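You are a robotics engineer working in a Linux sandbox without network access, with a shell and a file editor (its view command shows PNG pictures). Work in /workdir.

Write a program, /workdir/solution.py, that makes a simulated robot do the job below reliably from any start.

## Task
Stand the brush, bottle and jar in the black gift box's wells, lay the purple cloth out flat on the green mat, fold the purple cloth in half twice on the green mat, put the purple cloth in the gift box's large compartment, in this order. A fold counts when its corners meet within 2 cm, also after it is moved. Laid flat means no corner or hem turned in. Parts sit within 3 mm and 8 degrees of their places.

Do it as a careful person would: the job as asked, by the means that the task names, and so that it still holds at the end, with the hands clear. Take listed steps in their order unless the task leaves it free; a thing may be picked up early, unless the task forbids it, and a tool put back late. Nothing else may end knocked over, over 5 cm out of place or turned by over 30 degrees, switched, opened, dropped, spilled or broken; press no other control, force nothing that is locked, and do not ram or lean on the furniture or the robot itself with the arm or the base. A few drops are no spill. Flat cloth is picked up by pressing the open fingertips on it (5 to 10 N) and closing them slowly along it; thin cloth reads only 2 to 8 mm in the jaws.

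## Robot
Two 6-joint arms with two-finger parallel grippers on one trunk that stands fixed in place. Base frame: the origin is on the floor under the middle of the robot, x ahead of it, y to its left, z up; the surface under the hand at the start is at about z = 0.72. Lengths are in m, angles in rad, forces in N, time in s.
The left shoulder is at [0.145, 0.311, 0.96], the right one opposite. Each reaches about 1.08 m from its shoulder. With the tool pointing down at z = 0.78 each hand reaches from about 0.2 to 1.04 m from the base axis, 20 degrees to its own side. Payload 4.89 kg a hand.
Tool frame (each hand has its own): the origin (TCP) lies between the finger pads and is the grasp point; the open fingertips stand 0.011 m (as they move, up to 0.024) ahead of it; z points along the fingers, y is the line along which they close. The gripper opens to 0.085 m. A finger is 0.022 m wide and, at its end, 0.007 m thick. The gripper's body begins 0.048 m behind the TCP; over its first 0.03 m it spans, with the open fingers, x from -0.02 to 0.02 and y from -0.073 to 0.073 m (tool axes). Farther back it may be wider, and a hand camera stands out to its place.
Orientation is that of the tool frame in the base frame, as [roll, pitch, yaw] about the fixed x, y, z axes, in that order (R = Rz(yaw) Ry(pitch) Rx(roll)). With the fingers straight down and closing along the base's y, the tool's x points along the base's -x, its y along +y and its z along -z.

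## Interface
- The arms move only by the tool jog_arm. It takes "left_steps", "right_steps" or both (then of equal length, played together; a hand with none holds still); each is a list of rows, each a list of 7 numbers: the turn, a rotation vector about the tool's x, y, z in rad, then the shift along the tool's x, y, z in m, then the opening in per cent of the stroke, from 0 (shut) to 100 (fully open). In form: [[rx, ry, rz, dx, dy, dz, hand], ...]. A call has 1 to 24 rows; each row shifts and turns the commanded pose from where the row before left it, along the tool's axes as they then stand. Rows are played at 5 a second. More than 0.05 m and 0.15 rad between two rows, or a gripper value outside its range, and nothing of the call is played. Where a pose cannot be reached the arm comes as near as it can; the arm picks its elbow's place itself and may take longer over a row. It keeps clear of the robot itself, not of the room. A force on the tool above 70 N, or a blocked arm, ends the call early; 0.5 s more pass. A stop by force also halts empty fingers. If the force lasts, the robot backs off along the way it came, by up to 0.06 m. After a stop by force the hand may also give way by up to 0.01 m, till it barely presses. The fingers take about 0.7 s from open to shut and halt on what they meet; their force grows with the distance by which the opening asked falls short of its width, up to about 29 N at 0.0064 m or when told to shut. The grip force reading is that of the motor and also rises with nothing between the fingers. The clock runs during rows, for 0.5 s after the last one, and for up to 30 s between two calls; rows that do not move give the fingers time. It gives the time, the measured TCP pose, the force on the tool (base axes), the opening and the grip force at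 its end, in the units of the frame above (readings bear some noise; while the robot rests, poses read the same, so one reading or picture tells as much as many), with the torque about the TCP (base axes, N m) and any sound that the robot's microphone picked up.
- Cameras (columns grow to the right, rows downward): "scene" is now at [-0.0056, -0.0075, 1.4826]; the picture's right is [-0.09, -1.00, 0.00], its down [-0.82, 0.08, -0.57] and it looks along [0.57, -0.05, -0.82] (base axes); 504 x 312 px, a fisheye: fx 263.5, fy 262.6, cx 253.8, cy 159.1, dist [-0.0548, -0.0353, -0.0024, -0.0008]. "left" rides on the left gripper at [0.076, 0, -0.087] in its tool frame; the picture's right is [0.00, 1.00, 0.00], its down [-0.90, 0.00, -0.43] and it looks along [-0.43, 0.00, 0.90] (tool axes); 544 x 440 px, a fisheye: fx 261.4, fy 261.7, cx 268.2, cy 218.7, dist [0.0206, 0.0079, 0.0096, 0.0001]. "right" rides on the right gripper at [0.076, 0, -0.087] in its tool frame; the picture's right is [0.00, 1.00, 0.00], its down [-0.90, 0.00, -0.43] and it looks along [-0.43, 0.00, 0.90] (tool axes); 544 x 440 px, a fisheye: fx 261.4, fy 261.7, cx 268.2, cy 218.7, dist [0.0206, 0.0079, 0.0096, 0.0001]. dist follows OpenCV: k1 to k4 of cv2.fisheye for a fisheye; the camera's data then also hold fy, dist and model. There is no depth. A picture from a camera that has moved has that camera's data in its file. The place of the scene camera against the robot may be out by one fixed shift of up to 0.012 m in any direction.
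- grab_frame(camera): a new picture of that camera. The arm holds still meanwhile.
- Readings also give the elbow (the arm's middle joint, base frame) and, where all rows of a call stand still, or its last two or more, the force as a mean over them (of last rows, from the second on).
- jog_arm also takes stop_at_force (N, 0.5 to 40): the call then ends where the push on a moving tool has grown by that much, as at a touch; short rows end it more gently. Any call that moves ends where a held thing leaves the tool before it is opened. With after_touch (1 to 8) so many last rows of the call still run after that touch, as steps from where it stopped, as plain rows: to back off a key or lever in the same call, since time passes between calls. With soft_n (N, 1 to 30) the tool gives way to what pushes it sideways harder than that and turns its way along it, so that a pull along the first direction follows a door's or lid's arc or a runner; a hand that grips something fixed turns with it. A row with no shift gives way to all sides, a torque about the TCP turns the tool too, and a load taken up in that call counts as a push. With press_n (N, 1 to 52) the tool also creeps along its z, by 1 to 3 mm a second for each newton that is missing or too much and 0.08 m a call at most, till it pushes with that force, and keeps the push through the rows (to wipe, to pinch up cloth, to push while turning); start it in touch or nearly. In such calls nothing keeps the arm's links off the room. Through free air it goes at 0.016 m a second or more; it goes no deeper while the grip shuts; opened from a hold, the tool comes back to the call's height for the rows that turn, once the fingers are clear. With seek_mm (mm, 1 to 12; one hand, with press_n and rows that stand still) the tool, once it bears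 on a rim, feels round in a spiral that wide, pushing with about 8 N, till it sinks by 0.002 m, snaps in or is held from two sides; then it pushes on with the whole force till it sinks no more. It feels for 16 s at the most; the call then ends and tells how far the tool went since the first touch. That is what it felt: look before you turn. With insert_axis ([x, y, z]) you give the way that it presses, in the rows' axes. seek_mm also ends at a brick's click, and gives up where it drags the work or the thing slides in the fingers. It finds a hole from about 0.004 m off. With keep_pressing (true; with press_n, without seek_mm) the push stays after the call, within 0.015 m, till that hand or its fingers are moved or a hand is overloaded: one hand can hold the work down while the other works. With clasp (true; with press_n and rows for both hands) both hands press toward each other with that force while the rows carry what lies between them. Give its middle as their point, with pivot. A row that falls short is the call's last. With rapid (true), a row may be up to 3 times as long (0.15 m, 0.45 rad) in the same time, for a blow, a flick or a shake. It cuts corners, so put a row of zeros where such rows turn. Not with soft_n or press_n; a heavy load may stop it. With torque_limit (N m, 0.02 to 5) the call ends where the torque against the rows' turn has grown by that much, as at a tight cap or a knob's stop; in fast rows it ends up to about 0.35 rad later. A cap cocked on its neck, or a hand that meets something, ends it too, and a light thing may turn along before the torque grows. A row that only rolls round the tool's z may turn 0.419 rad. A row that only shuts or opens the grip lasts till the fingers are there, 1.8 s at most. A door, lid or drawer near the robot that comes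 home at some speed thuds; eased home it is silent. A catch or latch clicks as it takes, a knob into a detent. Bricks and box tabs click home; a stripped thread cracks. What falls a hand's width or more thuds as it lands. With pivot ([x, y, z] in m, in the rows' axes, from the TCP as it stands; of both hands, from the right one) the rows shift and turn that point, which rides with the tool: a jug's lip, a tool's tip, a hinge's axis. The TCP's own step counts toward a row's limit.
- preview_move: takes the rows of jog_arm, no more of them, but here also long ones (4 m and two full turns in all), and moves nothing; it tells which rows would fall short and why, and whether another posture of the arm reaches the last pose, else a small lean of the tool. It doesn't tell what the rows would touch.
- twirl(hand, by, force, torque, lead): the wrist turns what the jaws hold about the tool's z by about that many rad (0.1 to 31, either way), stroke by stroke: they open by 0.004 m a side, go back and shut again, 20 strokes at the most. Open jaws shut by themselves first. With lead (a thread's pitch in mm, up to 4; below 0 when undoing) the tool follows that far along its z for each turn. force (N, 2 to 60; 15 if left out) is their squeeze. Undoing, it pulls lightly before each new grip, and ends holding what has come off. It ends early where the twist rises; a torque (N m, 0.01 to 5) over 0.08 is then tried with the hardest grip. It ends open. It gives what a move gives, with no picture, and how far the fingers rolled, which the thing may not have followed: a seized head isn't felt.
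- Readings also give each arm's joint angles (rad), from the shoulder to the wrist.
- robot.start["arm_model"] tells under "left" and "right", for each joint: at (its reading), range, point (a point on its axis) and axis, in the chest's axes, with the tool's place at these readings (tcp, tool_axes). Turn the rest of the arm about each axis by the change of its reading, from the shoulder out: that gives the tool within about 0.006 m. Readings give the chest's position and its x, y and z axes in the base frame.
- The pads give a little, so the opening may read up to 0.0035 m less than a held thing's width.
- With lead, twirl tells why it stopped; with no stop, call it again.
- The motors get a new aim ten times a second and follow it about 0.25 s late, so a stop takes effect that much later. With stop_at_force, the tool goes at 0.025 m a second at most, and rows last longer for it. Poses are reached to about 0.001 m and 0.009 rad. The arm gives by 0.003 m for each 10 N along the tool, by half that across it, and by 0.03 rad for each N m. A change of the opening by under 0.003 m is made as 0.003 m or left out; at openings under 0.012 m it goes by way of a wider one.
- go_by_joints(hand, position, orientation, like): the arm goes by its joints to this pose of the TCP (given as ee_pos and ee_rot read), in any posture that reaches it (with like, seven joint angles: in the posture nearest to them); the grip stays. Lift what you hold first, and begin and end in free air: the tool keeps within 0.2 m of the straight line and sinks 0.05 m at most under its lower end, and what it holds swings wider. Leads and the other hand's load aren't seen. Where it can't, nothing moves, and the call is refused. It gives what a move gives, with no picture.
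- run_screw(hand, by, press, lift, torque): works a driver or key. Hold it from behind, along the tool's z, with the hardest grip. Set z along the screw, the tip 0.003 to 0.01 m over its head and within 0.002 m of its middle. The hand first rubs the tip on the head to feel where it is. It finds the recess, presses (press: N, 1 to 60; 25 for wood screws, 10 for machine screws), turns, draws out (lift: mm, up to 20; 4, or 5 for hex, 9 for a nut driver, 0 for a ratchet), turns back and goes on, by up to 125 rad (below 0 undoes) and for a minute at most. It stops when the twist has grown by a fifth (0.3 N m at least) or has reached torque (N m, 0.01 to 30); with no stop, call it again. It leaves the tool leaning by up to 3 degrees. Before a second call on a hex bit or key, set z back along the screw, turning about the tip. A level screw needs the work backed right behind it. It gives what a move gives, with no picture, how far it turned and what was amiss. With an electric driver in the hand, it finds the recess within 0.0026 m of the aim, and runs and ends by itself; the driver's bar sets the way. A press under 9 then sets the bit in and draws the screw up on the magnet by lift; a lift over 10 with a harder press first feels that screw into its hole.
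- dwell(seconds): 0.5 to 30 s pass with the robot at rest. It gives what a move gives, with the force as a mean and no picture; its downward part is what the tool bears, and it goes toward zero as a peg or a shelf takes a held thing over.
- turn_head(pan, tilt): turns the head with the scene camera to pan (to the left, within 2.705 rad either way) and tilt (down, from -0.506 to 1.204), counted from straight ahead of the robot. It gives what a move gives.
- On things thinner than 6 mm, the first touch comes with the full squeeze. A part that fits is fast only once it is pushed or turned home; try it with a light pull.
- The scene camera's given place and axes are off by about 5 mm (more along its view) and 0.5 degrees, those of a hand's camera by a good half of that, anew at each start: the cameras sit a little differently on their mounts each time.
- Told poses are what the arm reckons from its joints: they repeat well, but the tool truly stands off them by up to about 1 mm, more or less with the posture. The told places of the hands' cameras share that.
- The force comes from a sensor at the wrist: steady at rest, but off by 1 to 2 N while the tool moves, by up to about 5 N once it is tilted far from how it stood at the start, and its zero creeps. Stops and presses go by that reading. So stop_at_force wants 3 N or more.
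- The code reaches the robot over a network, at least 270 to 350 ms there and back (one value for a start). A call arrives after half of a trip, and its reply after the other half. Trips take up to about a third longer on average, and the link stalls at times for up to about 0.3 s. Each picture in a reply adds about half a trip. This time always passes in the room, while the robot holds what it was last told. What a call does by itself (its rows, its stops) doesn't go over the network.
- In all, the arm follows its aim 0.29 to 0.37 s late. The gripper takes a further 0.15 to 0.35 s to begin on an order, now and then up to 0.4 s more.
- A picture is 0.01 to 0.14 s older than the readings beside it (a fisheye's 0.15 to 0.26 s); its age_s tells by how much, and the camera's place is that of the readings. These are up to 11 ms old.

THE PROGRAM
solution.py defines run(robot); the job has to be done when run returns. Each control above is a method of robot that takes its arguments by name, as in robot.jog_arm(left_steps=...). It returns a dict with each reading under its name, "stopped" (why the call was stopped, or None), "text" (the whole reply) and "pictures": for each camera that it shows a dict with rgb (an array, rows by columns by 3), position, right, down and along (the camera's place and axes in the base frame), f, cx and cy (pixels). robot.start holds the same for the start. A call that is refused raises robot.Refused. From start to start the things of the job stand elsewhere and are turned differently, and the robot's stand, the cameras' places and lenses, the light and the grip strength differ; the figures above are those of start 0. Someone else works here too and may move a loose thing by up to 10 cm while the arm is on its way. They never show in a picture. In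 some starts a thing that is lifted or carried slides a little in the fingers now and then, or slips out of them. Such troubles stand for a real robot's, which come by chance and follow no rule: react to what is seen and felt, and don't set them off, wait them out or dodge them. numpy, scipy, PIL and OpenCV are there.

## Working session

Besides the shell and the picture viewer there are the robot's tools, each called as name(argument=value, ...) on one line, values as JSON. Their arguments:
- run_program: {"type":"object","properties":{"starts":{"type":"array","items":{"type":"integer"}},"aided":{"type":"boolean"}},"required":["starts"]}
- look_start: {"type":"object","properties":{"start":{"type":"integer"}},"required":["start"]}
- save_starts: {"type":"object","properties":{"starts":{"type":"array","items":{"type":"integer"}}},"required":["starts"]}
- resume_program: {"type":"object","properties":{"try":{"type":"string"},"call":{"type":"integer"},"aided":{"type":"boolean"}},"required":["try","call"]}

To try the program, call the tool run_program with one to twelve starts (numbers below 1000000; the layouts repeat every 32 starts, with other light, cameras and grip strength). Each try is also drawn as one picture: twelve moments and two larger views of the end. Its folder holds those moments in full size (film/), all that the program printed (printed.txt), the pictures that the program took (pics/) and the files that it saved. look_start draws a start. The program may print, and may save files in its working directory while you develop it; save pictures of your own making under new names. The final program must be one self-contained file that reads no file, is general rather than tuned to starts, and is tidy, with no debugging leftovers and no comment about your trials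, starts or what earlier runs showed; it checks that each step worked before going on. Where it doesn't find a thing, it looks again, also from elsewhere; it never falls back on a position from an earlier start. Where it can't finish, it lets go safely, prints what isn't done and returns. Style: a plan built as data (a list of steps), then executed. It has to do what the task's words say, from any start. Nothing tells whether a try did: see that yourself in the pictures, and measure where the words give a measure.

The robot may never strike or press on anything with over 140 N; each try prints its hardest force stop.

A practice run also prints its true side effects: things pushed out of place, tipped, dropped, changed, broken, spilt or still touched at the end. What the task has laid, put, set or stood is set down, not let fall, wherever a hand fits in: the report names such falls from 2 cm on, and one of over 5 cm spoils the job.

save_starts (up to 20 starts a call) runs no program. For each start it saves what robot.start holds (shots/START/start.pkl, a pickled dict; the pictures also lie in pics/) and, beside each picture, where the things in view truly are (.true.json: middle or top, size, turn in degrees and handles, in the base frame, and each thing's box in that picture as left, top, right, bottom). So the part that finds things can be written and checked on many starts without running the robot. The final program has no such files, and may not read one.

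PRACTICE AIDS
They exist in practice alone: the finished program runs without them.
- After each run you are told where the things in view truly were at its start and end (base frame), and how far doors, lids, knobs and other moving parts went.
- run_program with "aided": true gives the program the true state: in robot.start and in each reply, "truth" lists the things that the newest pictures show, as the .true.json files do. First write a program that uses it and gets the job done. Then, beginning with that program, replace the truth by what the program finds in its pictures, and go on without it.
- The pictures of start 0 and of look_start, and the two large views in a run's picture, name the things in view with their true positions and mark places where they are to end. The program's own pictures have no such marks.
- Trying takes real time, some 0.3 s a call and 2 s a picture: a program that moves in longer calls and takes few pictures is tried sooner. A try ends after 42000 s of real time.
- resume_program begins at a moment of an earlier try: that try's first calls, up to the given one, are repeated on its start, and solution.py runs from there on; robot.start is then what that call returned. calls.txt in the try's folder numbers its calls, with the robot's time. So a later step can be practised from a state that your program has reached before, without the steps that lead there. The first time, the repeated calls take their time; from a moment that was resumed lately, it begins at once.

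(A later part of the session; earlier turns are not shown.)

```bash
cd /workdir; cat dev/cloth.py
```

```text
# ---------------------------------------------------------------- laying the cloth out flat

class Spreader:
    """Works the cloth from a heap to lying flat on the mat.

    The corner that trails when the cloth is drawn over the table comes to lie free; taken with the next
    corner along its hem, it lets the cloth hang open.
    """

    def __init__(self, hands):
        self.hands, self.room, self.arms = hands, hands.room, hands.arms
        self.drawn = None        # the way the cloth was last drawn over the table

    def mat_spot(self):
        """Where on the mat the cloth's middle is to lie: clear of the box, and handy for both arms."""
        room, obstacles, lane = self.room, self.room.obstacles(), np.array([np.sign(self.room.middle) * 0.07, 0.0])

        def cost(offset):
            centre = room.spot(*offset)
            lean = max(length(self.hands.leaning(hand, centre + 0.125 * (room.out + side * room.left), 0.006)[4:])
                       for hand, side in zip(HANDS, (1, -1)))
            cramp = max(self.arms.cramp(hand, pose(centre + 0.125 * (side * room.left - room.out), TABLE + 0.03)) for hand, side in zip(HANDS, (1, -1)))
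            margins = np.append(MAT / 2 - np.abs(offset) - SIDE / 2, free_from(obstacles, room.spot(*offset + lane), room.out, np.abs(lane) + SIDE / 2) - 0.015)
            return 1.5 * lean ** 2 + 3 * max(cramp, 0) + 12 * np.maximum(0.03 - margins, 0).sum() + length(centre - room.HANDY * room.out)
        return room.spot(*min(itertools.product(np.linspace(-0.05, 0.05, 9), np.linspace(-0.05, 0.05, 11)), key=cost))

    def work_spot(self):
        """The middle of a free stretch of table, handy for both arms."""
        room, obstacles = self.room, self.room.obstacles()

        def cost(offset):
            centre = room.spot(*offset)
            nearest = centre[0] - 0.165 * abs(room.out[0]) - 0.15 * abs(room.left[0])
            strain = max(self.arms.stretch(hand, pose(centre + 0.15 * room.out, TABLE + 0.03)) for hand in HANDS)
            cramp = max(self.arms.cramp(hand, pose(centre - 0.16 * room.out, TABLE + 0.03)) for hand in HANDS)
            return 2.5 * max(cramp + 0.03, 0) + 30 * max(0.035 - free_from(obstacles, centre, room.out, (0.19, 0.22)), 0) + 15 * max(0.33 - nearest, 0) \
                + 3 * max(strain + 0.02, 0) + length(centre - (0.5, 0.0))
        outs = np.sign(room.middle) * np.linspace(0.0, 0.36, 25)
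        return room.spot(*min(itertools.product(outs, np.linspace(-0.2, 0.2, 21)), key=cost))

    def turn_abreast(self, left, right):
        """The turn that brings hands at these two places side by side."""
        return wrap(bearing(self.room.left) - bearing(left[:2] - right[:2]))

    def beside(self, xy, span, turn=0.0):
        return {hand: xy + side * span / 2 * heading(bearing(self.room.left) + turn) for hand, side in zip(HANDS, (1, -1))}

    def abreast(self, xy, span, height, turns):
        """Both hands side by side over xy."""
        return self.hands.legs(self.beside(xy, span), turns, self.room.out, [(0.0, height)])[0]

    def stretch(self, xy, height):
        """Lift the cloth with both hands and draw it just taut; returns the hands' distance and how they are turned."""
        arms, hands = self.arms, self.hands
        left, right = map(hands.fingertips, HANDS)
        turn, span, legs = self.turn_abreast(left, right), max(length(left - right) - 0.005, 0.11), []
        for share in np.linspace(0, 1, 2 + int(abs(turn) / 0.6)):
            turns = {hand: np.append(arms.pose(hand)[3] + share * turn, arms.pose(hand)[4:] * (1 - share ** 2)) for hand in HANDS}
            ends = self.beside((left + right)[:2] / 2, span, (share - 1) * turn)
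            legs += hands.legs(ends, turns, self.room.out, [(0.0, 0.1 + 0.05 * share)])
        hands.carry(legs + [self.abreast(xy, span, height, turns)])
        free = OTHER[self.room.box_hand]
        hands.carry([{free: self.abreast(xy, min(span + 0.3, 0.86 - span), height, turns)[free]}], step=0.006, stop_at_force=3.5)
        taut = length(hands.fingertips("left") - hands.fingertips("right"))
        DBG.log("     span", round(span, 3), round(taut, 3)); DBG.held("taut", arms, HANDS, self.room.out)  # dbg
        return taut, turns

    def set_down(self, finish, span, turns, lead, run):
        """Draw the stretched cloth out up to `finish`, and smooth out the corners that were held."""
        hands, ends = self.hands, self.beside(finish, span)
        inwards = {hand: -unit(lead + side * self.room.left) for hand, side in zip(HANDS, (1, -1))}
        back = {hand: ends[hand] + 0.012 * inwards[hand] for hand in HANDS}
        hands.draw_out(hands.legs(ends, turns, lead, trailing(0.25, run) + [(0.025, 0.045), (0.0, 0.032)])
                       + hands.legs(back, turns, lead, [(0.0, 0.01)], opening=0.06))
        hands.unpinch(inwards, 0.06, 0.6)
        self.drawn = lead

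    def spread(self, lead):
        """Stretch the cloth between both hands, shake it and draw it out on the free table."""
        hands, middle = self.hands, self.work_spot()
        hands.seen_at = middle + 0.03 * lead
        span, turns = self.stretch(middle, 0.38)
        hands.carry([self.abreast(middle, span - 0.01, 0.38, turns)])
        hands.shake(HANDS)
        self.set_down(middle + 0.15 * lead, span - 0.008, turns, lead, 0.05)

    def lay_on_mat(self, lead):
        """Stretch the cloth by the corners of a hem and draw it out on the mat, that hem ahead."""
        self.hands.seen_at = self.mat_spot()
        finish = self.hands.seen_at + lead * (SIDE / 2 - 0.04)
        span, turns = self.stretch(finish - lead * 0.33, 0.33)
        self.set_down(finish, span - 0.006, turns, lead, 0.12)

    def iron(self, outline, worst):
        """Stroke a corner outward; with the other corner of the near or far hem, if that can be done."""
        hands = self.hands
        partner = max(((worst + 1) % 4, worst - 1), key=lambda i: abs((outline.corners[i] - outline.corners[worst]) @ self.room.left))
        strokes = [pinch_at(outline.corners[i], -outline.outward[i], -0.001, 0.07)._replace(tip=-0.025) for i in (worst, partner)]
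        for count in (2, 1):
            share = hands.easiest(strokes[:count])
            cost, poses = hands.best_poses(share)
            if poses and (cost < 1.8 or count == 1):
                DBG.log("     iron", count, worst, round(cost, 2))  # dbg
                hands.approach({hand: shifted(q, share[hand].inward * 0.029, 0.006) for hand, q in poses.items()}, dict.fromkeys(poses, 0.012))
                hands.unpinch({hand: stroke.inward for hand, stroke in share.items()}, 0.07, 0.5)
                return

    def crimp(self, outline, corner):
        """Pinch up a corner that curls upward and smooth it out again, which bends it down."""
        hands, pinch = self.hands, pinch_at(outline.points_out[corner], -outline.outward[corner], 0.013, 0.044)
        DBG.log("     crimp", corner)  # dbg
        self.take_any(HANDS[::1 if outline.outward[corner] @ self.room.left > 0 else -1], [pinch])
        hands.unpinch(dict.fromkeys(hands.holding(), pinch.inward), 0.06, 0.6)

    def touch_up(self, outline):
        """Crimp the corners that curl upward and iron those that are drawn in; returns the outline then."""
        hands, done = self.hands, []
        while outline.flaw() < 0.03 and len(done) < 5:
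            needs = [(need, remedy, corner) for remedy, amounts in ((self.crimp, hands.corner_heights(outline) / 0.01), (self.iron, outline.faults / 0.006))
                     for corner, need in enumerate(amounts)]
            for need, remedy, corner in sorted(needs, key=lambda each: -each[0]):
                job = (remedy, *np.sign([outline.outward[corner] @ way for way in (self.room.out, self.room.left)]))
                if need > 1 + done.count(job) and done.count(job) < 2:
                    break
            else:
                break
            done.append(job)
            remedy(outline, corner)
            outline = hands.find()
            DBG.state("rough", self.room, outline, 0.18)  # dbg
        return outline

    def slide(self, outline):
        """Press on the open cloth near both sides, and draw it to its place on the mat; False if that cannot be done."""
        room, hands, arms, goal = self.room, self.hands, self.arms, self.mat_spot()
        (right, left), (near, far) = outline.halving(room.left), outline.halving(room.out)
        ahead, turn = 0.38 * unit(goal - outline.middle) @ room.out, self.turn_abreast(left, right)
        starts = {hand: outline.middle + 0.8 * (side - outline.middle) + ahead * (far - near) for hand, side in zip(HANDS, (left, right))}
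        ends = {hand: goal + turned(UP * turn)[:2, :2] @ (start - outline.middle) * 1.01 for hand, start in starts.items()}
        yaws = {hand: arms.azimuth(hand, (starts[hand] + ends[hand]) / 2) for hand in HANDS}
        first, last = ({hand: hands.reaching(hand, places[hand], 0.001, (yaws[hand] + by, 0, 0)) for hand in HANDS}
                       for places, by in ((starts, 0.0), (ends, turn)))
        free = min(free_from(room.obstacles(), xy, room.out, (SIDE / 2, SIDE / 2)) for xy in np.linspace(outline.middle, goal, 5)[1:-1])
        if abs(turn) > 0.4 or free < 0.005 or max(hands.awkward(first), hands.awkward(last)) > 1.5:
            return False
        DBG.log("     slide", goal - outline.middle, round(turn, 2), hands.awkward(first), hands.awkward(last))  # dbg
        hands.approach(first, dict.fromkeys(HANDS, 0.012), outline)
        hands.touch_down(HANDS, 3)
        hands.seen_at = goal
        arms.play({hand: [(arms.pose(hand), 0.012)] * 3 for hand in HANDS}, press_n=4)
        arms.move({hand: [shifted(last[hand], z=arms.place(hand)[2] - first[hand][2])] for hand in HANDS}, step=0.015, press_n=4)
        arms.move({hand: [shifted(arms.pose(hand), z=0.05)] for hand in HANDS})
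        return True

    def trail(self, hand):
        """Let the cloth hang from one hand and draw it out on the free table, away from the box."""
        room, arms, hands, middle = self.room, self.arms, self.hands, self.work_spot()
        middle += room.to_box * max(0.0, -0.12 - (middle - room.mat) @ room.to_box)
        yaw, hands.seen_at = arms.pose(hand)[3], middle - 0.05 * room.to_box

        def at(ahead, height):
            return {hand: hands.reaching(hand, middle - room.to_box * ahead, height, (yaw, 0, 0))}
        room.bring({}, staying=[hand])
        hands.carry([{hand: arms.raised(hand, TABLE + 0.4)}, at(-0.05, 0.47)])
        hands.shake([hand])
        last = [at(0.13, 0.09), at(0.16, 0.016)] if hand == room.box_hand else [at(0.19, 0.04), at(0.26, 0.016)]
        hands.carry([at(-0.19, 0.39), at(-0.06, 0.28)] + last)

    def take_any(self, hands, pinches):
        """Make the first of the pinches that one of these hands can get at."""
        shares = [{hand: pinch} for hand in hands for pinch in pinches]
        self.hands.pinch(next((share for share in shares if self.hands.best_poses(share)[1]), shares[0]))

    def edge_pinch(self, outline, tip, toward):
        """A pinch along the very edge beside a tip, which takes only the outermost of several layers."""
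        edge, way = outline.beside(tip.place, toward, 0.037)
        inward = max(leftward(way), -leftward(way), key=lambda side: outline.depth([edge + 0.01 * side])[0])
        return Pinch(edge + 0.004 * inward, way, 0.04, 0.0, 0.2)

    def take_up(self, outline, by_edge):
        """Take a heap with one hand, at a tip or by the edge beside one."""
        room = self.room
        tips = sorted(outline.tips(), key=lambda tip: 0.05 * abs(tip.angle - 1.4) - length(tip.place - outline.centre)
                      + room.dice.uniform(0, 0.03) * by_edge)
        DBG.state("heap", room, outline, marks=[tips[0].place])  # dbg
        self.take_any([OTHER[room.box_hand], room.box_hand],
                      [self.edge_pinch(outline, tip, outline.centre + room.dice.normal(size=2)) if by_edge
                       else pinch_at(tip.place, tip.inward, 0.013, 0.048) for tip in tips])

    def open_out(self, hand):
        """Trail the cloth from the hand that holds it, take its far end with the other, and spread it."""
        hands = self.hands
        self.trail(hand)
        if hand == self.room.box_hand:
            return
        grip = hands.fingertips(hand)[:2]
        outline = hands.watch(OTHER[hand], grip + 0.3 * self.room.to_box, 0.28)
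        if outline is None:
            raise Trouble("the purple cloth does not trail from the hand")
        tips = sorted(outline.tips(2.6), key=lambda tip: -length(tip.place - grip))
        pinches = [pinch_at(tip.place, tip.inward, 0.013, 0.048) for tip in tips]
        if length(tips[0].place - grip) > SIDE + 0.005:
            pinches[:0] = [self.edge_pinch(outline, tip, grip) for tip in outline.shoulders(grip)]
        DBG.state("kite", self.room, outline, marks=[pinches[0].place]); DBG.log("     kite length", round(length(tips[0].place - grip), 3))  # dbg
        self.take_any([OTHER[hand]], pinches)
        self.spread(self.room.out)

    def best_hem(self, outline, idle):
        """The pinches at the ends of the likeliest hem, their turn, the way to lead and the doubt; or None.

        The longer no headway has been made, the more the choice is left to chance.
        """
        room, best = self.room, (3.7, None)
        for doubt, ends in sorted(outline.hems(), key=lambda each: each[0])[:5]:
            behind = [0.0 if self.drawn is None else (outline.centre - end.place) @ self.drawn for end in ends]
            cost = doubt + 1.0 - (8 * max(behind) if self.drawn is not None and outline.share < 0.93 else 4 * outline.share - 2)
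            cost += room.dice.uniform(-0.3, 0.3) * idle
            pinches = [pinch_at(end.place, end.inward, 0.013, 0.044) for end in ends]
            if outline.share < 0.58 and max(behind) > 0.05:
                apex = np.argmax(behind)
                pinches[apex] = self.edge_pinch(outline, ends[apex], ends[1 - apex].place)
                cost -= 8 * (abs(unit(ends[0].place - ends[1].place) @ self.drawn) - 0.7).clip(-0.1, 0.1)
            for lead, (left, right) in ((room.out, pinches[::-1]), (-room.out, pinches)):
                turn, held = self.turn_abreast(left.place, right.place), dict(left=left, right=right)
                if abs(turn) < 1.9 and cost < best[0]:
                    total = cost + 0.3 * (self.hands.best_poses(held, turn)[0] + abs(turn) + (not self.ends_on_mat(lead)))
                    if total < best[0]:
                        best = (total, (held, turn, lead, doubt))
        DBG.log("     best hem", round(best[0], 2), "idle", idle, best[1] and (round(best[1][1], 2), best[1][2], round(best[1][3], 2)))  # dbg
        return best[1]

    def ends_on_mat(self, lead):
        """Whether there is table enough before the mat to draw the cloth onto it that way."""
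        return self.room.middle * (lead @ self.room.out) < 0

    def put_down(self):
        """Lower whatever the hands still hold of the cloth to the table, and let go."""
        arms, hands = self.arms, self.hands
        for _ in range(3):
            with contextlib.suppress(Trouble):
                high = [hand for hand in hands.holding() if arms.place(hand)[2] > TABLE + 0.07]
                if high:
                    arms.move({hand: [hands.reaching(hand, hands.fingertips(hand)[:2], 0.03, (arms.pose(hand)[3], 0, 0))] for hand in high})
                shut = [hand for hand in HANDS if arms.grip[hand] == 0]
                if shut:
                    hands.let_go(shut)
                return

    def lay_flat(self, attempt):
        arms, hands = self.arms, self.hands
        self.drawn, widest, idle, takes, slides, stubborn, leeway = None, 0.0, 0, 0, 0, 0, 0.01 + 0.01 * attempt
        for _ in range(36):
            if DBG.now() > V["cap"]: raise SystemExit  # dbg
            try:
                if len(hands.holding()) == 1 and arms.place(hands.holding()[0])[2] > TABLE + 0.12:
                    arms.set_grips({OTHER[hands.holding()[0]]: STROKE})
                    self.open_out(hands.holding()[0])
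                self.put_down()
                outline = hands.find()
                if outline.share > 0.93 and outline.flaw() < 0.027:
                    DBG.state("rough", self.room, outline, 0.18)  # dbg
                    if self.room.within_mat(outline.points) > 0.002:
                        outline = self.touch_up(outline)
                        if outline.flaw() < leeway and self.room.within_mat(outline.points) > 0.002:
                            return
                        stubborn, leeway = stubborn + 1, min(leeway + 0.003, 0.022)
                    elif slides < 2 and self.slide(outline):
                        slides += 1
                        continue
                idle = 0 if outline.share > min(widest + 0.04, 0.93) else idle + 1
                widest, slides = max(widest, outline.share), 0
                hem = self.best_hem(outline, idle) if idle < 1 + (outline.share > 0.56) + 3 * (outline.share > 0.7) and outline.share > 0.3 else None
                if hem is None or stubborn == 2:
                    self.take_up(outline, by_edge=takes % 2 == 1)
                    widest, takes, stubborn = 0.0, takes + 1, 0
                    self.open_out(hands.holding()[0])
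                    continue
                pinches, turn, lead, doubt = hem
                DBG.state("hem", self.room, outline, marks=[each.place for each in pinches.values()])  # dbg
                hands.pinch(pinches, turn=turn)
                self.drawn = None
                (self.lay_on_mat if doubt < 1.0 and outline.share > 0.55 and self.ends_on_mat(lead) else self.spread)(lead)
            except Trouble as trouble:
                DBG.log("TROUBLE", trouble)  # dbg
                if isinstance(trouble, Stuck):
                    self.put_down()
                    self.room.park()
        raise Trouble("the purple cloth does not come flat")
```

```bash
cd /workdir; cat dev/pinch.py
```

```text
# ---------------------------------------------------------------- hands on the cloth

# The fingers are set down round `place`, `opening` apart along `inward`, and meet `shift` further that way.
# They may be turned off that line by up to `swing`, and are tipped to point inward by `tip`.
Pinch = namedtuple("Pinch", "place inward opening shift swing tip", defaults=[0.0, 0.0, 0.0])

# The fingers bear on the cloth with `press` while they close by `gather`; then they rise by `ease`, and shut.
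Nip = namedtuple("Nip", "press gather ease", defaults=[STROKE, 0.0])


def pinch_at(edge, inward, margin, opening, swing=0.7):
    """A pinch whose outer finger starts `margin` inside the cloth's edge, while the inner one stands still."""
    return Pinch(edge + (margin + opening / 2) * inward, inward, opening, opening / 2, swing)


def tipped(turn, lead, tip):
    """A hand's yaw and lean with its fingers tipped to point back from the way `lead`, which lowers the finger ahead."""
    axes = turned(at_height(leftward(lead), 0) * tip) @ frame_of(pose((0, 0), 0, turn[0], turn[1:])).axes
    q = pose_of(Frame((0, 0, 0), axes))
    return np.append(turn[0] + wrap(q[3] - turn[0]), q[4:])


def trailing(hang, run):
    """A path of (way still to go, height) that sweeps the hem of hanging cloth along for `run`, and lays it out."""
    return [(hang + run + 0.02, hang + 0.03), (hang + run, hang - 0.008),
            (0.9 * hang + 0.25 * run, 0.9 * hang - 0.008), (0.45 * hang, 0.42 * hang)]


class Pincher:
    """Looks at the cloth, pinches it up, carries it and lets it go."""

    def __init__(self, room):
        self.room, self.arms = room, room.arms
        self.seen_at = None

    def holds(self, hand):
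        return self.arms.grip[hand] == 0 and self.arms.opening(hand) > 0.0012

    def holding(self):
        return [hand for hand in HANDS if self.holds(hand)]

    def fingertips(self, hand):
        return self.arms.frame(hand)(UP * fingertip(self.arms.opening(hand)))

    def watch(self, hand, xy, height=0.33, turns=(0.0,), z=TABLE + 0.002):
        """The cloth's outline as one hand's camera shows it from above xy, or None."""
        room, arms, views = self.room, self.arms, []
        for turn in sorted(turns, reverse=bool(arms.pose(hand)[3] > arms.azimuth(hand, xy))):
            yaw = arms.azimuth(hand, xy) + turn
            over = pose(xy + heading(yaw) * (0.066 - 0.12 * height), TABLE + height, yaw)
            room.bring({hand: over}, STROKE, staying=self.holding())
            views.append(arms.look(hand))
        return cloth_outline(views, xy, z=z)

    def find(self, height=0.33, **how):
        """The whole outline of the cloth, which lies free; looked for ever further afield."""
        room, xy = self.room, self.seen_at
        elsewhere = [room.spot(room.middle + out, along) for along in (-0.3, 0.05, 0.4) for out in (0.1, -0.12)]
        if xy is None:
            outline = cloth_outline(room.head_views(), room.mat, 0.8, 0.004)
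            xy = elsewhere.pop(0) if outline is None else outline.centre
        for _ in range(10):
            outline = self.watch(room.handiest(xy), xy, height, **how)
            if outline is not None and not outline.cut_off:
                self.seen_at = outline.centre
                return outline
            if outline is not None:
                xy, height = outline.centre, min(height + 0.05, 0.45)
            elif elsewhere:
                xy, height = elsewhere.pop(0), 0.38
        self.seen_at = None
        raise Trouble("the purple cloth is not in sight")

    def corner_heights(self, outline):
        """How high the corners of the open cloth stand, told by how far they shift between views from either side."""
        room, hand, reaches = self.room, self.room.handiest(outline.middle), []
        for side in (1, -1):
            room.bring({hand: pose(outline.middle + 0.032 * room.out + side * 0.14 * room.left, TABLE + 0.28, bearing(room.out))}, STROKE)
            seen = cloth_outline([self.arms.look(hand)], outline.middle) or outline
            reaches.append((seen.points @ outline.outward.T).max(0))
        heights = 0.002 + 1.85 * (reaches[1] - reaches[0]) * np.sign(outline.outward @ room.left)
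        DBG.heights(outline, heights)  # dbg
        return heights

    def tips_at(self, xy, height, turn, opening):
        """The pose with this yaw and lean that has the fingertips over xy, the lowest of them `height` above the table."""
        axes = frame_of(pose(xy, 0, turn[0], turn[1:])).axes
        rise = np.abs(axes[2, :2]) @ (0.011, opening / 2 + 0.007)
        return np.append(at_height(xy, TABLE + height + rise) - axes[:, 2] * fingertip(opening), turn)

    def leaning(self, hand, xy, height, turn=(0.0, 0.0, 0.0), opening=0.0, line=None):
        """The same, leaning further where the arm needs it: along `line` if a little will do, else outward."""
        outward, steps = unit(xy - self.arms.shoulder[hand][:2]), np.arange(0, 0.9 + 2 * min(height, 0.15), 0.02)[:, None]
        leans = steps * outward if line is None else np.vstack([steps[:40] * line * np.sign(line @ outward), steps * outward])
        for lean in leans:
            q = self.tips_at(xy, height, turn + np.append(0, lean), opening)
            if self.arms.stretch(hand, q) <= 0:
                break
        return q

    def reaching(self, hand, xy, height, turn, opening=0.0, line=None):
        """The same, and higher where the gripper would meet something."""
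        obstacles = self.room.obstacles()
        for extra in np.arange(0, 0.1, 0.004):
            q = self.leaning(hand, xy, height + extra, turn, opening, line)
            if self.arms.clear_of(hand, q, opening, obstacles) > -0.003:
                break
        return q

    def awkward(self, poses, across=np.eye(2)):
        """How ill it suits the arms to have the hands at these poses; only their lean `across` counts."""
        arms, obstacles = self.arms, self.room.obstacles()
        reached = {hand: arms.within_reach(hand, q) for hand, q in poses.items()}
        cost = 20 * max(0.045 - arms.apart(reached), 0) if len(poses) > 1 else 0.0
        for hand, q in reached.items():
            tool = frame_of(q)
            free = arms.clear_of(hand, shifted(q, z=0.02 * abs(tool.axes[2, 1])), 0.04, obstacles)
            nearest = min(q[0], tool(-UP * arms.WRIST_BACK)[0] + 0.03)
            cost += 2 * length(q[4:] @ across) ** 2 + 40 * length(q[:2] - poses[hand][:2]) + 5 * max(arms.twist(hand, poses[hand]) - 2.6, 0) \
                + 8 * max(arms.cramp(hand, q) + 0.02, 0) + 8 * max(0.3 - nearest, 0) + 80 * max(0.01 - free, 0)
        return cost

    def pinch_poses(self, hand, pinch, turn, least):
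        """The ways to set both fingertips down for a pinch that is to be turned later, each with its cost."""
        arms, obstacles, xy = self.arms, self.room.obstacles(), pinch.place
        swings = [swing for swing in (0.0, -0.2, 0.2, -0.4, 0.4, -0.7, 0.7) if abs(swing) <= pinch.swing]
        for swing, side in itertools.product(swings, (-1, 1)):
            yaw = arms.unwound(hand, pose(xy, TABLE, bearing(pinch.inward) + swing + side * np.pi / 2))[3]
            way = heading(yaw) * np.sign(heading(yaw) @ (xy - arms.shoulder[hand][:2]))
            way *= -1 if arms.cramp(hand, pose(xy, TABLE + 0.02)) > 0 else 1
            for lean in way * (way @ least + np.arange(0, 0.9, 0.04)[:, None]):
                q = self.tips_at(xy, self.room.floor(xy), tipped(np.append(yaw, lean), -pinch.inward, pinch.tip), pinch.opening)
                if arms.stretch(hand, shifted(q, z=0.015)) <= -0.004 and arms.cramp(hand, q) <= 0:
                    free = arms.clear_of(hand, q, pinch.opening, obstacles)
                    twist = max(arms.twist(hand, q), arms.twist(hand, shifted(q, yaw=turn)))
                    if free > 0.004 and twist < arms.ROLL - 0.1:
                        yield 2 * abs(swing) + length(lean) + 0.15 * twist + 50 * max(0.01 - free, 0), q
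                    break

    def gap_after(self, pinches, poses):
        """The room between the arms once these pinches are made, and lifted a little."""
        arms, holders = self.arms, {hand: self.arms.pose(hand) for hand in self.holding()}
        if len({**holders, **poses}) < 2:
            return np.inf
        return min(arms.apart({**holders, **{hand: arms.within_reach(hand, shifted(q, pinches[hand].shift * pinches[hand].inward, z))
                                             for hand, q in poses.items()}}) for z in (0.0, 0.12))

    def best_poses(self, pinches, turn=0.0):
        """How awkward the pinches are at the least, and the poses for them; None if they cannot be made.

        Hands that come close lean their wrists apart.
        """
        middle, best = np.mean([pinch.place for pinch in pinches.values()], 0), (np.inf, None)
        for lean in (0.0, 0.15, 0.3)[:2 * len(pinches) - 1]:
            choices = itertools.product(*(self.pinch_poses(hand, pinch, turn, lean * unit(middle - pinch.place)) for hand, pinch in pinches.items()))
            for cost, poses in sorted(((sum(costs), dict(zip(pinches, poses))) for costs, poses in (zip(*each) for each in choices)),
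                                      key=lambda each: each[0])[:40]:
                if cost < best[0]:
                    gap = self.gap_after(pinches, poses)
                    cost += 20 * max(0.03 - gap, 0)
                    if gap > -0.005 and cost < best[0]:
                        best = (cost, poses)
            if best[0] < 0.9 and self.gap_after(pinches, best[1]) > 0.03:
                break
        return best

    def easiest(self, pinches):
        """The pinches shared out among the hands in the least awkward way."""
        shares = [dict(zip(hands, pinches)) for hands in (HANDS, HANDS[::-1])]
        return min(shares, key=lambda share: self.best_poses(share)[0])

    def still_there(self, hand, outline, xy):
        """Whether the hand's camera shows the cloth round xy where the outline has it."""
        view, chart = self.arms.look(hand), Chart(xy, 0.07, 0.005, TABLE + 0.003)
        depth = outline.depth(chart.points[..., :2].reshape(-1, 2)).reshape(chart.size, -1)
        telling = view.shows(chart.points) & (np.abs(depth) > 0.007)
        wrong = ((view.sample(purpleness(view), chart.points) > 0) != (depth > 0))[telling]
        wrong.sum() > 3 and DBG.log("     still there", wrong.sum(), telling.sum())  # dbg
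        return wrong.sum() <= 0.05 * telling.sum() + 3

    def approach(self, poses, openings, outline=None):
        """Bring the fingertips to just above their places; given an outline, see that the cloth has not been moved."""
        arms, obstacles = self.arms, self.room.obstacles()
        heights = {hand: next((z for z in (0.07, 0.1) if arms.clear_of(hand, shifted(q, z=z), STROKE, obstacles) > 0.008), 0.13) for hand, q in poses.items()}
        self.room.bring({hand: shifted(q, z=heights[hand]) for hand, q in poses.items()}, STROKE, staying=self.holding())
        if outline and not all(self.still_there(hand, outline, q[:2]) for hand, q in poses.items()):
            raise Trouble("the purple cloth has been moved")
        arms.set_grips(openings, 1)
        arms.move({hand: [shifted(q, z=0.035), shifted(q, z=0.016)] for hand, q in poses.items()}, rest=2)

    def touch_down(self, hands, force=4):
        """Lower the hands till one of them bears."""
        self.arms.move({hand: [shifted(self.arms.pose(hand), z=-0.035)] for hand in hands}, step=0.008, stop_at_force=force)

    def stroking(self, hand, inward, gaps, shift):
        """Rows that set the fingers to these gaps along the table, and move the hand inward by `shift` of each change."""
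        q, line = self.arms.pose(hand), self.arms.frame(hand).axes[:, 1]
        level = line[:2] * np.sign(line[:2] @ inward)
        return [(shifted(q, level * shift * (gaps[0] - gap), fingertip(gap) - fingertip(gaps[0]) - abs(line[2]) * (gaps[0] - gap) / 2), gap) for gap in gaps]

    def close_fingers(self, pinches, by, rise=0.0, **options):
        """Close the fingers along the cloth till they are nearer `by` so much than they were set down, or shut."""
        spans = {hand: (min(self.arms.opening(hand), pinch.opening), max(pinch.opening - by, 0.0)) for hand, pinch in pinches.items()}
        count = max(int(np.ceil(np.ptp(span) / 0.0055)) for span in spans.values())
        shares = np.concatenate([np.zeros(2 if rise else 4), np.linspace(0, 1, count + 1), np.ones(3)])
        rows = {hand: self.stroking(hand, pinch.inward, np.interp(shares, (0, 1), spans[hand]), pinch.shift / pinch.opening)
                for hand, pinch in pinches.items()}
        return self.arms.play({hand: [(shifted(q, z=rise), gap) for q, gap in rows[hand]] for hand in rows}, **options)

    def nip(self, pinches, how):
        """Press the open fingertips on the cloth, close them along it and lift; returns the hands that missed."""
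        arms = self.arms
        self.touch_down(pinches)
        if how.gather and self.close_fingers(pinches, how.gather, press_n=how.press):
            self.close_fingers(pinches, how.gather, press_n=how.press)
        DBG.log("     press", tuple(how), [(hand, arms.readings[hand + "_force"], arms.readings[hand + "_moment"], round(float(self.fingertips(hand)[2] - TABLE), 4), arms.opening(hand)) for hand in pinches])  # dbg
        if how.ease:
            self.close_fingers(pinches, STROKE, how.ease)
            DBG.log("     shut", [(hand, arms.readings[hand + "_force"], round(float(self.fingertips(hand)[2] - TABLE), 4), arms.opening(hand)) for hand in pinches])  # dbg
        with contextlib.suppress(Slip):
            arms.move({hand: [shifted(arms.pose(hand), z=0.015)] for hand in pinches}, step=0.008, rest=1)
        DBG.log("     nip", [(hand, arms.pose(hand)[3:].round(2).tolist(), arms.opening(hand), arms.squeeze(hand)) for hand in pinches])  # dbg
        return [hand for hand in pinches if not self.holds(hand)]

    def pinch(self, pinches, outline=None, turn=0.0, how=Nip(7)):
        """Take hold of the cloth. With an outline, that is done exactly there; else a hand that misses has a wider try."""
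        arms, poses = self.arms, self.best_poses(pinches, turn)[1]
        if poses is None:
            raise Trouble("there is no room to pinch the purple cloth")
        self.approach(poses, {hand: pinches[hand].opening for hand in poses}, outline)
        missed = self.nip(pinches, how)
        if missed and outline is None:
            wider = {hand: pinches[hand]._replace(opening=pinches[hand].opening + 0.012, shift=pinches[hand].shift * 1.25) for hand in missed}
            arms.set_grips({hand: wider[hand].opening for hand in missed})
            arms.move({hand: [shifted(poses[hand], pinch.shift / 4 * pinch.inward, 0.016)] for hand, pinch in wider.items()}, rest=1)
            missed = self.nip(wider, Nip(how.press + 2))
        elif missed and how.gather:
            self.unpinch({hand: pinch.inward for hand, pinch in pinches.items()}, 0.055, 0.0)
        if missed:
            raise Trouble("the fingers missed the purple cloth")

    def carry(self, legs, **options):
        """Take the hands through legs of {hand: pose}, and see that they still hold the cloth."""
        self.arms.move({hand: [leg[hand] for leg in legs] for hand in legs[0]}, **options)
        if not all(self.holds(hand) for hand in legs[0]):
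            raise Slip("the purple cloth slipped from the fingers")

    def legs(self, ends, turns, lead, path, **how):
        """The poses along a path of (way still to go, height, tip) to `ends`, with each hand's yaw and lean as in `turns`."""
        return [{hand: self.reaching(hand, end - lead * back, height, tipped(turns[hand], lead, sum(tip)), **how)
                 for hand, end in ends.items()} for back, height, *tip in path]

    def draw_out(self, legs):
        self.carry(legs[:1], rest=2)
        self.carry(legs[1:], step=0.025)

    def shake(self, hands):
        arms, swing = self.arms, 0.09 * self.room.out
        arms.play({hand: [(arms.within_reach(hand, shifted(arms.pose(hand), -swing * k)), 0.0) for k in (1, 0, 1, 0, 0)]
                   for hand in hands}, rapid=True)

    def let_go(self, hands, opening=0.045, ahead=(0.0, 0.0), rise=0.0):
        arms = self.arms
        arms.play({hand: [(arms.within_reach(hand, shifted(arms.pose(hand), np.multiply(ahead, share), rise * share)), opening)
                          for share in (0.0, 0.0, 0.25, 0.5, 0.75, 1.0)] for hand in hands})
        arms.move({hand: [arms.pose(hand) - np.append(0.05 * arms.frame(hand).axes[:, 2], np.zeros(3))] for hand in hands}, step=0.02)

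    def unpinch(self, inwards, opening, shift, press=4):
        """Press the fingertips down and open them, the hand moving outward by `shift` of that, which smooths a ridge."""
        arms = self.arms
        self.touch_down(inwards, 3)
        gaps = np.concatenate([[0.0], np.linspace(0.012, opening, 7), [opening]])
        rows = {hand: self.stroking(hand, inward, gaps, shift) for hand, inward in inwards.items()}
        arms.play({hand: [(rows[hand][0][0], arms.grip[hand])] * 2 + rows[hand][1:] for hand in rows}, press_n=press)
        DBG.log("     unpinch", [(hand, np.round(arms.readings[hand + "_force"], 1), round(self.fingertips(hand)[2] - TABLE, 4)) for hand in inwards])  # dbg
        with contextlib.suppress(Slip):
            arms.move({hand: [shifted(arms.pose(hand), z=0.015)] for hand in inwards})
        arms.move({hand: [shifted(arms.pose(hand), z=0.035)] for hand in inwards})
```

```bash
cd /workdir; cat dev/sheet.py; cat dev/dbg.py
```

```text
# ---------------------------------------------------------------- seeing the cloth

SIDE = 0.287                 # the cloth's edge

Tip = namedtuple("Tip", "place angle inward")


def purpleness(view):
    red, blue, _ = view.tints()
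    return np.minimum(red + blue - 0.36, 2 * np.minimum(red + 0.03, blue - 0.15))


class Outline:
    """The cloth's outline from above, anticlockwise in even steps."""

    STEP = 0.002

    def __init__(self, points, cut_off):
        closed = np.vstack([points, points[:1]])
        run = np.append(0, np.cumsum(np.linalg.norm(np.diff(closed, axis=0), axis=1)))
        self.points = np.stack([np.interp(np.arange(0, run[-1], self.STEP), run, column) for column in closed.T], 1)
        shape = (self.points * 1000).astype(np.float32)
        if cv2.contourArea(shape, oriented=True) < 0:
            self.points = self.points[::-1]
        moments = cv2.moments(shape)
        self.share = moments["m00"] * 1e-6 / SIDE ** 2
        self.centre = np.array([moments["m10"], moments["m01"]]) / moments["m00"] / 1000
        self.cut_off = cut_off
        self.corners = self._fitted_corners()
        self.sides = np.linalg.norm(np.roll(self.corners, -1, 0) - self.corners, axis=1)
        self.middle = self.corners.mean(0)
        self.outward = np.array([unit(corner - self.middle) for corner in self.corners])
        self.points_out = self.points[(self.points @ self.outward.T).argmax(0)]
        self.gaps = ((self.corners - self.points_out) * self.outward).sum(1)
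        widths = [np.ptp(self.points[(self.points - point) @ way > -0.003] @ leftward(way)) for point, way in zip(self.points_out, self.outward)]
        self.faults = np.maximum(self.gaps, np.subtract(widths, 0.011))      # a corner that is turned in is blunt

    def _fitted_corners(self):
        """Where straight lines through the middle parts of the four sides meet."""
        rough, lines = rectangle_round(self.points), []
        for start, end in zip(rough, np.roll(rough, -1, 0)):
            way, span = unit(end - start), length(end - start)
            along, inward = (self.points - start) @ way, (self.points - start) @ leftward(way)
            on_side = (np.abs(along / span - 0.5) < 0.36) & (inward < 0.03)
            if on_side.sum() < 12:
                return rough
            slope, offset = np.polyfit(along[on_side], inward[on_side], 1)
            normal = leftward(way) - np.clip(slope, -0.3, 0.3) * way
            lines.append((normal, normal @ start + offset))
        return np.array([np.linalg.solve([a[0], b[0]], [a[1], b[1]]) for a, b in zip(lines[-1:] + lines, lines)])

    def halving(self, way):
        """The middles of the two sides that `way` crosses, the second further that way."""
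        middles = (self.corners + np.roll(self.corners, 1, 0)) / 2
        index = np.argmax([unit(each - self.middle) @ way for each in middles])
        return middles[index - 2], middles[index]

    def flaw(self):
        """By how much the outline falls short of the open cloth's: at a corner, along a hem or by being askew."""
        hems = np.linalg.norm(self.points_out - np.roll(self.points_out, 1, 0), axis=1)
        diagonals = np.linalg.norm(self.corners[:2] - self.corners[2:], axis=1)
        return max(self.faults.max(), SIDE - 0.003 - hems.min(), np.ptp(diagonals) / 2 - 0.005, np.ptp(self.sides) - 0.007)

    def beside(self, tip, toward, distance):
        """The edge so far from a tip toward another place, and the way along it."""
        index = np.linalg.norm(self.points - tip, axis=1).argmin()
        steps = np.array([distance - 0.02, distance, distance + 0.02]) / self.STEP
        before, edge, after = min((self.points[(index + (side * steps).astype(int)) % len(self.points)] for side in (1, -1)),
                                  key=lambda points: length(points[2] - toward))
        return edge, unit(after - before)

    def depth(self, points):
        """How far inside the outline each point lies."""
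        shape = (self.points * 1000).astype(np.float32)
        return np.array([cv2.pointPolygonTest(shape, tuple(point * 1000), True) for point in points]) / 1000

    def bends(self):
        """Every point of the outline, with the angle that it makes there."""
        ahead, behind = (np.arctan2(*(np.roll(self.points, shift, 0) - self.points).T[::-1]) for shift in (-12, 12))
        angles = (behind - ahead) % (2 * np.pi)
        return list(map(Tip, self.points, angles, heading(ahead + angles / 2).T))

    def tips(self, bluntest=2.4):
        """The places where the outline comes to a point."""
        bends = self.bends()
        angles = np.array([bend.angle for bend in bends])
        sharpest = ndimage.minimum_filter1d(angles, 18, mode="wrap")
        return [bends[i] for i in np.flatnonzero((angles == sharpest) & (angles < max(bluntest, angles.min() + 0.01)))]

    def shoulders(self, grip):
        """Where cloth that trails from `grip` stands out most to either side of its tail, the wider side first."""
        rays = self.points - grip
        reach = np.linalg.norm(rays, axis=1)
        spread = (reach > 0.65 * reach.max()) * np.arctan2(rays @ leftward(rays[reach.argmax()]), rays @ rays[reach.argmax()])
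        return [self.bends()[i] for i in sorted((spread.argmax(), spread.argmin()), key=lambda i: -abs(spread[i]))]

    def hems(self):
        """Pairs of tips that may be the two ends of one hem, each with how much speaks against that."""
        found = []
        for first, second in itertools.permutations(self.tips(2.5), 2):
            way, span = unit(second.place - first.place), length(second.place - first.place)
            if not 0.72 * SIDE < span < 1.08 * SIDE or leftward(way) @ (self.centre - first.place) < 0:
                continue
            bulge = np.abs(self.depth(np.linspace(first.place, second.place, 12))).max()
            inward = [unit(leftward(way) + way), unit(leftward(way) - way)]
            skew = sum(abs(wrap(bearing(tip.inward) - bearing(ideal))) + 0.5 * abs(tip.angle - 1.65)
                       for tip, ideal in zip((first, second), inward))
            ends = [Tip(tip.place, tip.angle, unit(tip.inward + ideal)) for tip, ideal in zip((first, second), inward)]
            found.append((skew + 25 * bulge + 30 * max(0.0, 0.96 * SIDE - span), ends))
        return found


def cloth_outline(views, near, half=0.4, cell=0.0015, z=TABLE + 0.002):
    """The outline that all the views agree on, or None where they show no cloth."""
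    chart = Chart(near, half, cell, z)
    score = np.min([np.where(view.shows(chart.points), view.sample(purpleness(view), chart.points), np.inf) for view in views], 0)
    unseen = np.isinf(score)
    mask = ndimage.binary_opening(ndimage.binary_closing((score > 0) & ~unseen, iterations=2))
    for points, area in chart.patches(mask)[:1]:
        if area > 0.003:
            columns, rows = chart.cells(points).round().astype(int).T
            cut_off = ndimage.binary_dilation(unseen, iterations=3, border_value=1)[rows, columns].any()
            return Outline(ndimage.gaussian_filter1d(points, 1.0, axis=0, mode="wrap"), bool(cut_off))
    return None

import time, os, pickle, traceback
class _Dbg:
    def __init__(self):
        self.f = open('log.txt', 'w'); self.n = 0; self.arms = None; self.truth = {}; self.t0 = time.time(); self.views = 0
        os.makedirs('d', exist_ok=True)
    def now(self):
        return self.arms.readings['t'] if self.arms else 0
    def log(self, *a):
        with np.printoptions(precision=4, suppress=True, linewidth=200):
            print('%6.1f' % self.now(), *a, file=self.f, flush=True)
    def note(self, r):
        for t in r.get('truth') or []:
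            self.truth[t['name']] = t
    def saw(self, arms, cam, view):
        self.arms = arms; self.note(arms.readings); self.views += 1
        view.id = self.views; view.cam = cam; self.last = view
        pickle.dump(dict(view={k: v for k, v in view.__dict__.items()}, truth=dict(self.truth), readings={k: v for k, v in arms.readings.items() if k not in ('pictures', 'truth', 'text', 'arm_model')}), open('d/v%03d.pkl' % self.views, 'wb'))
    def corners(self):
        t = self.truth.get('purple cloth')
        return None if t is None else np.array(t['own_corners'])
    def cloth(self, tag):
        t = self.truth.get('purple cloth')
        if t:
            c = np.array(t['own_corners'])
            self.log(tag, 'TRUE open', t['lies_open'], 'top', t['top_z'], 'sides', np.linalg.norm(c - np.roll(c, -1, 0), axis=1).round(3), t['own_corners'], {k: v for k, v in t.items() if k not in ('name','centre','corners','own_corners','lies_open','top_z','box')})
    def pic(self, tag, view, centre, half=0.27, marks=(), outline=None, z=0.722, size=360):
        ch = Chart(centre, half, 2 * half / size, z)
        im = view.sample(view.rgb, ch.points).copy()
        P = lambda p: tuple(int(round(x)) for x in ch.cells(p[:2]))
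        if outline is not None:
            for p in outline[::3]: cv2.circle(im, P(p), 0, (255, 255, 255), -1)
        c = self.corners()
        if c is not None:
            for p in c: cv2.circle(im, P(p), 4, (255, 255, 0), 1)
        for p in marks: cv2.drawMarker(im, P(p), (255, 0, 0), cv2.MARKER_CROSS, 9, 1)
        im = np.ascontiguousarray(im.transpose(1, 0, 2)[::-1, ::-1])
        self.save(tag, im)
    def save(self, tag, im):
        self.n += 1
        cv2.imwrite('d/%03d_%s.png' % (self.n, tag), im[..., ::-1])
    NAMES = {'brush': 'velvet brush', 'bottle': 'cleaner bottle', 'jar': 'stylus gel jar'}
    def box(self, box, share):
        t = self.truth.get('black gift box')
        self.log('box', round(share, 2), t and ((box.place - t['centre'] + UP * 0.015) * 1000).round(1), t and round(np.degrees(wrap(bearing(box.axes[:, 0]) - np.radians(t['yaw']))), 1), 'tilt', round(np.degrees(box.tilt()), 1))
    def part(self, tag, part, frame, overlap):
        t = self.truth.get(self.NAMES[part.name])
        self.log(tag, part.name, round(overlap, 2), frame and t and ((frame(UP * part.height / 2) - t['centre']) * 1000).round(1), frame and round(np.degrees(frame.tilt())), t and t['tilt'])
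    def inhand(self, tag, fitter, part, hand, held):
        v = fitter.arms.look(hand); t = self.truth.get(self.NAMES[part.name]); tool = fitter.arms.frame(hand)
        want = tool * held.inverse(); f, o = part_closely(part, [v], want, (3, 1.5, 0.8)); m = UP * part.height / 2
        self.log('  inhand', tag, 'v', v.id, 'true', t and ((t['centre'] - want(m)) @ tool.axes * 1000).round(1), t and t['tilt'], 'seen', ((f(m) - want(m)) @ tool.axes * 1000).round(1), round(o, 2), 'open', fitter.arms.opening(hand))
        self.save(tag + part.name, v.rgb[100:380, 130:410])
    def seat(self, part):
        t, b = self.truth.get(self.NAMES[part.name]), self.truth.get('black gift box')
        if t and b:
            self.log('  TRUE seat', part.name, ((np.array(t['centre']) - b['centre'] + UP * (0.015 - part.height / 2)) @ turned(UP * np.radians(b['yaw'])) * 1000).round(1), 'tilt', t['tilt'], 'box', b['centre'], b['yaw'])
    def state(self, tag, room, outline=None, half=0.22, marks=()):
        """true corners in the table's frame (out, to_box, height), mm"""
        t = self.truth.get('purple cloth')
        if t:
            c = np.array(t['own_corners']); r = np.c_[(c[:, :2] - room.mat) @ room.out, (c[:, :2] - room.mat) @ room.to_box, c[:, 2] - TABLE]
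            self.log(tag, 'v', self.views, 'open', t['lies_open'], 'top', round((t['top_z'] - TABLE) * 1000), 'sides', (np.linalg.norm(c - np.roll(c, -1, 0), axis=1) * 1000).round().astype(int), 'dg', (np.linalg.norm(c[:2] - c[2:], axis=1) * 1000).round().astype(int), (r * 1000).round().astype(int).tolist())
        if outline is not None:
            self.log('     seen', round(outline.share, 2), (outline.sides * 1000).round().astype(int), 'gaps', (outline.gaps * 1000).round().astype(int), (outline.faults * 1000).round().astype(int), 'flaw', round(outline.flaw() * 1000, 1))
            self.pic(tag, self.last, outline.centre, half, marks, None)
    def heights(self, outline, heights):
        c = self.corners()
        if c is None: return
        c = c[[np.linalg.norm(c[:, :2] - p, axis=1).argmin() for p in outline.corners]]
        self.log('     heights v', self.views, (heights * 1000).round(), 'true', ((c[:, 2] - TABLE) * 1000).round(), 'gaps', (outline.gaps * 1000).round(), 'true', (((outline.corners - c[:, :2]) * outline.outward).sum(1) * 1000).round())
    def held(self, tag, arms, hands, way, pic=False):
        """true corners against the fingertips (along way, leftward, up), mm"""
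        self.truth.pop('purple cloth', None); v = arms.look(hands[0])
        if self.corners() is None: arms.look('scene')
        c = self.corners()
        if c is None: return
        for h in hands:
            d = c - arms.frame(h)(UP * 0.024); near = np.argsort(np.linalg.norm(d, axis=1))[:2 if len(hands) == 2 else 4]
            self.log('    ', tag, h, 'opening', arms.opening(h), (np.c_[d[near, :2] @ way, d[near, :2] @ leftward(way), d[near, 2]] * 1000).round().astype(int).tolist())
        if pic: self.save(tag, v.rgb[60:400, 100:440])
    def rel(self, tag, arms, hands, way, pic=False):
        """all true corners against the middle of the fingertips (along way, leftward, up), mm"""
        self.truth.pop('purple cloth', None); v = arms.look(hands[0])
        if self.corners() is None: arms.look('scene')
        c = self.corners()
        if c is None: return
        d = c - np.mean([arms.frame(h)(UP * 0.024) for h in hands], 0)
        self.log('    ', tag, 'v', v.id, [arms.opening(h) for h in hands], (np.c_[d[:, :2] @ way, d[:, :2] @ leftward(way), d[:, 2]] * 1000).round().astype(int).tolist())
        if pic: self.save(tag, v.rgb[20:420, 40:504])
    first = 0.0; packet = False
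    def closeup(self, tag, hands, xy, height):
        hands.watch(hands.room.handiest(xy), xy, height, (-1.3, 1.3)); self.log('     closeup', tag, 'v', self.views)
    def folded(self, times, way):
        c = self.corners()
        if c is None: return 0.0
        R = np.c_[way, leftward(way)]
        if times == 1:
            pairs = min(([(0, 1), (3, 2)], [(0, 3), (1, 2)]), key=lambda ps: sum(length(c[a] - c[b]) for a, b in ps))
            self.log('FOLDED1', [(round(length(c[a] - c[b]) * 1000), (np.append((c[a] - c[b])[:2] @ R, (c[a] - c[b])[2]) * 1000).round().astype(int).tolist()) for a, b in pairs])
            return max(length(c[a] - c[b]) for a, b in pairs)
        else:
            self.log('FOLDED2', round(np.linalg.norm(c[:, None] - c, axis=2).max() * 1000), (np.c_[(c - c.mean(0))[:, :2] @ R, c[:, 2] - TABLE] * 1000).round().astype(int).tolist())
DBG = _Dbg()
START = int(os.getcwd().split('start')[-1]) if 'start' in os.getcwd() else 0
```

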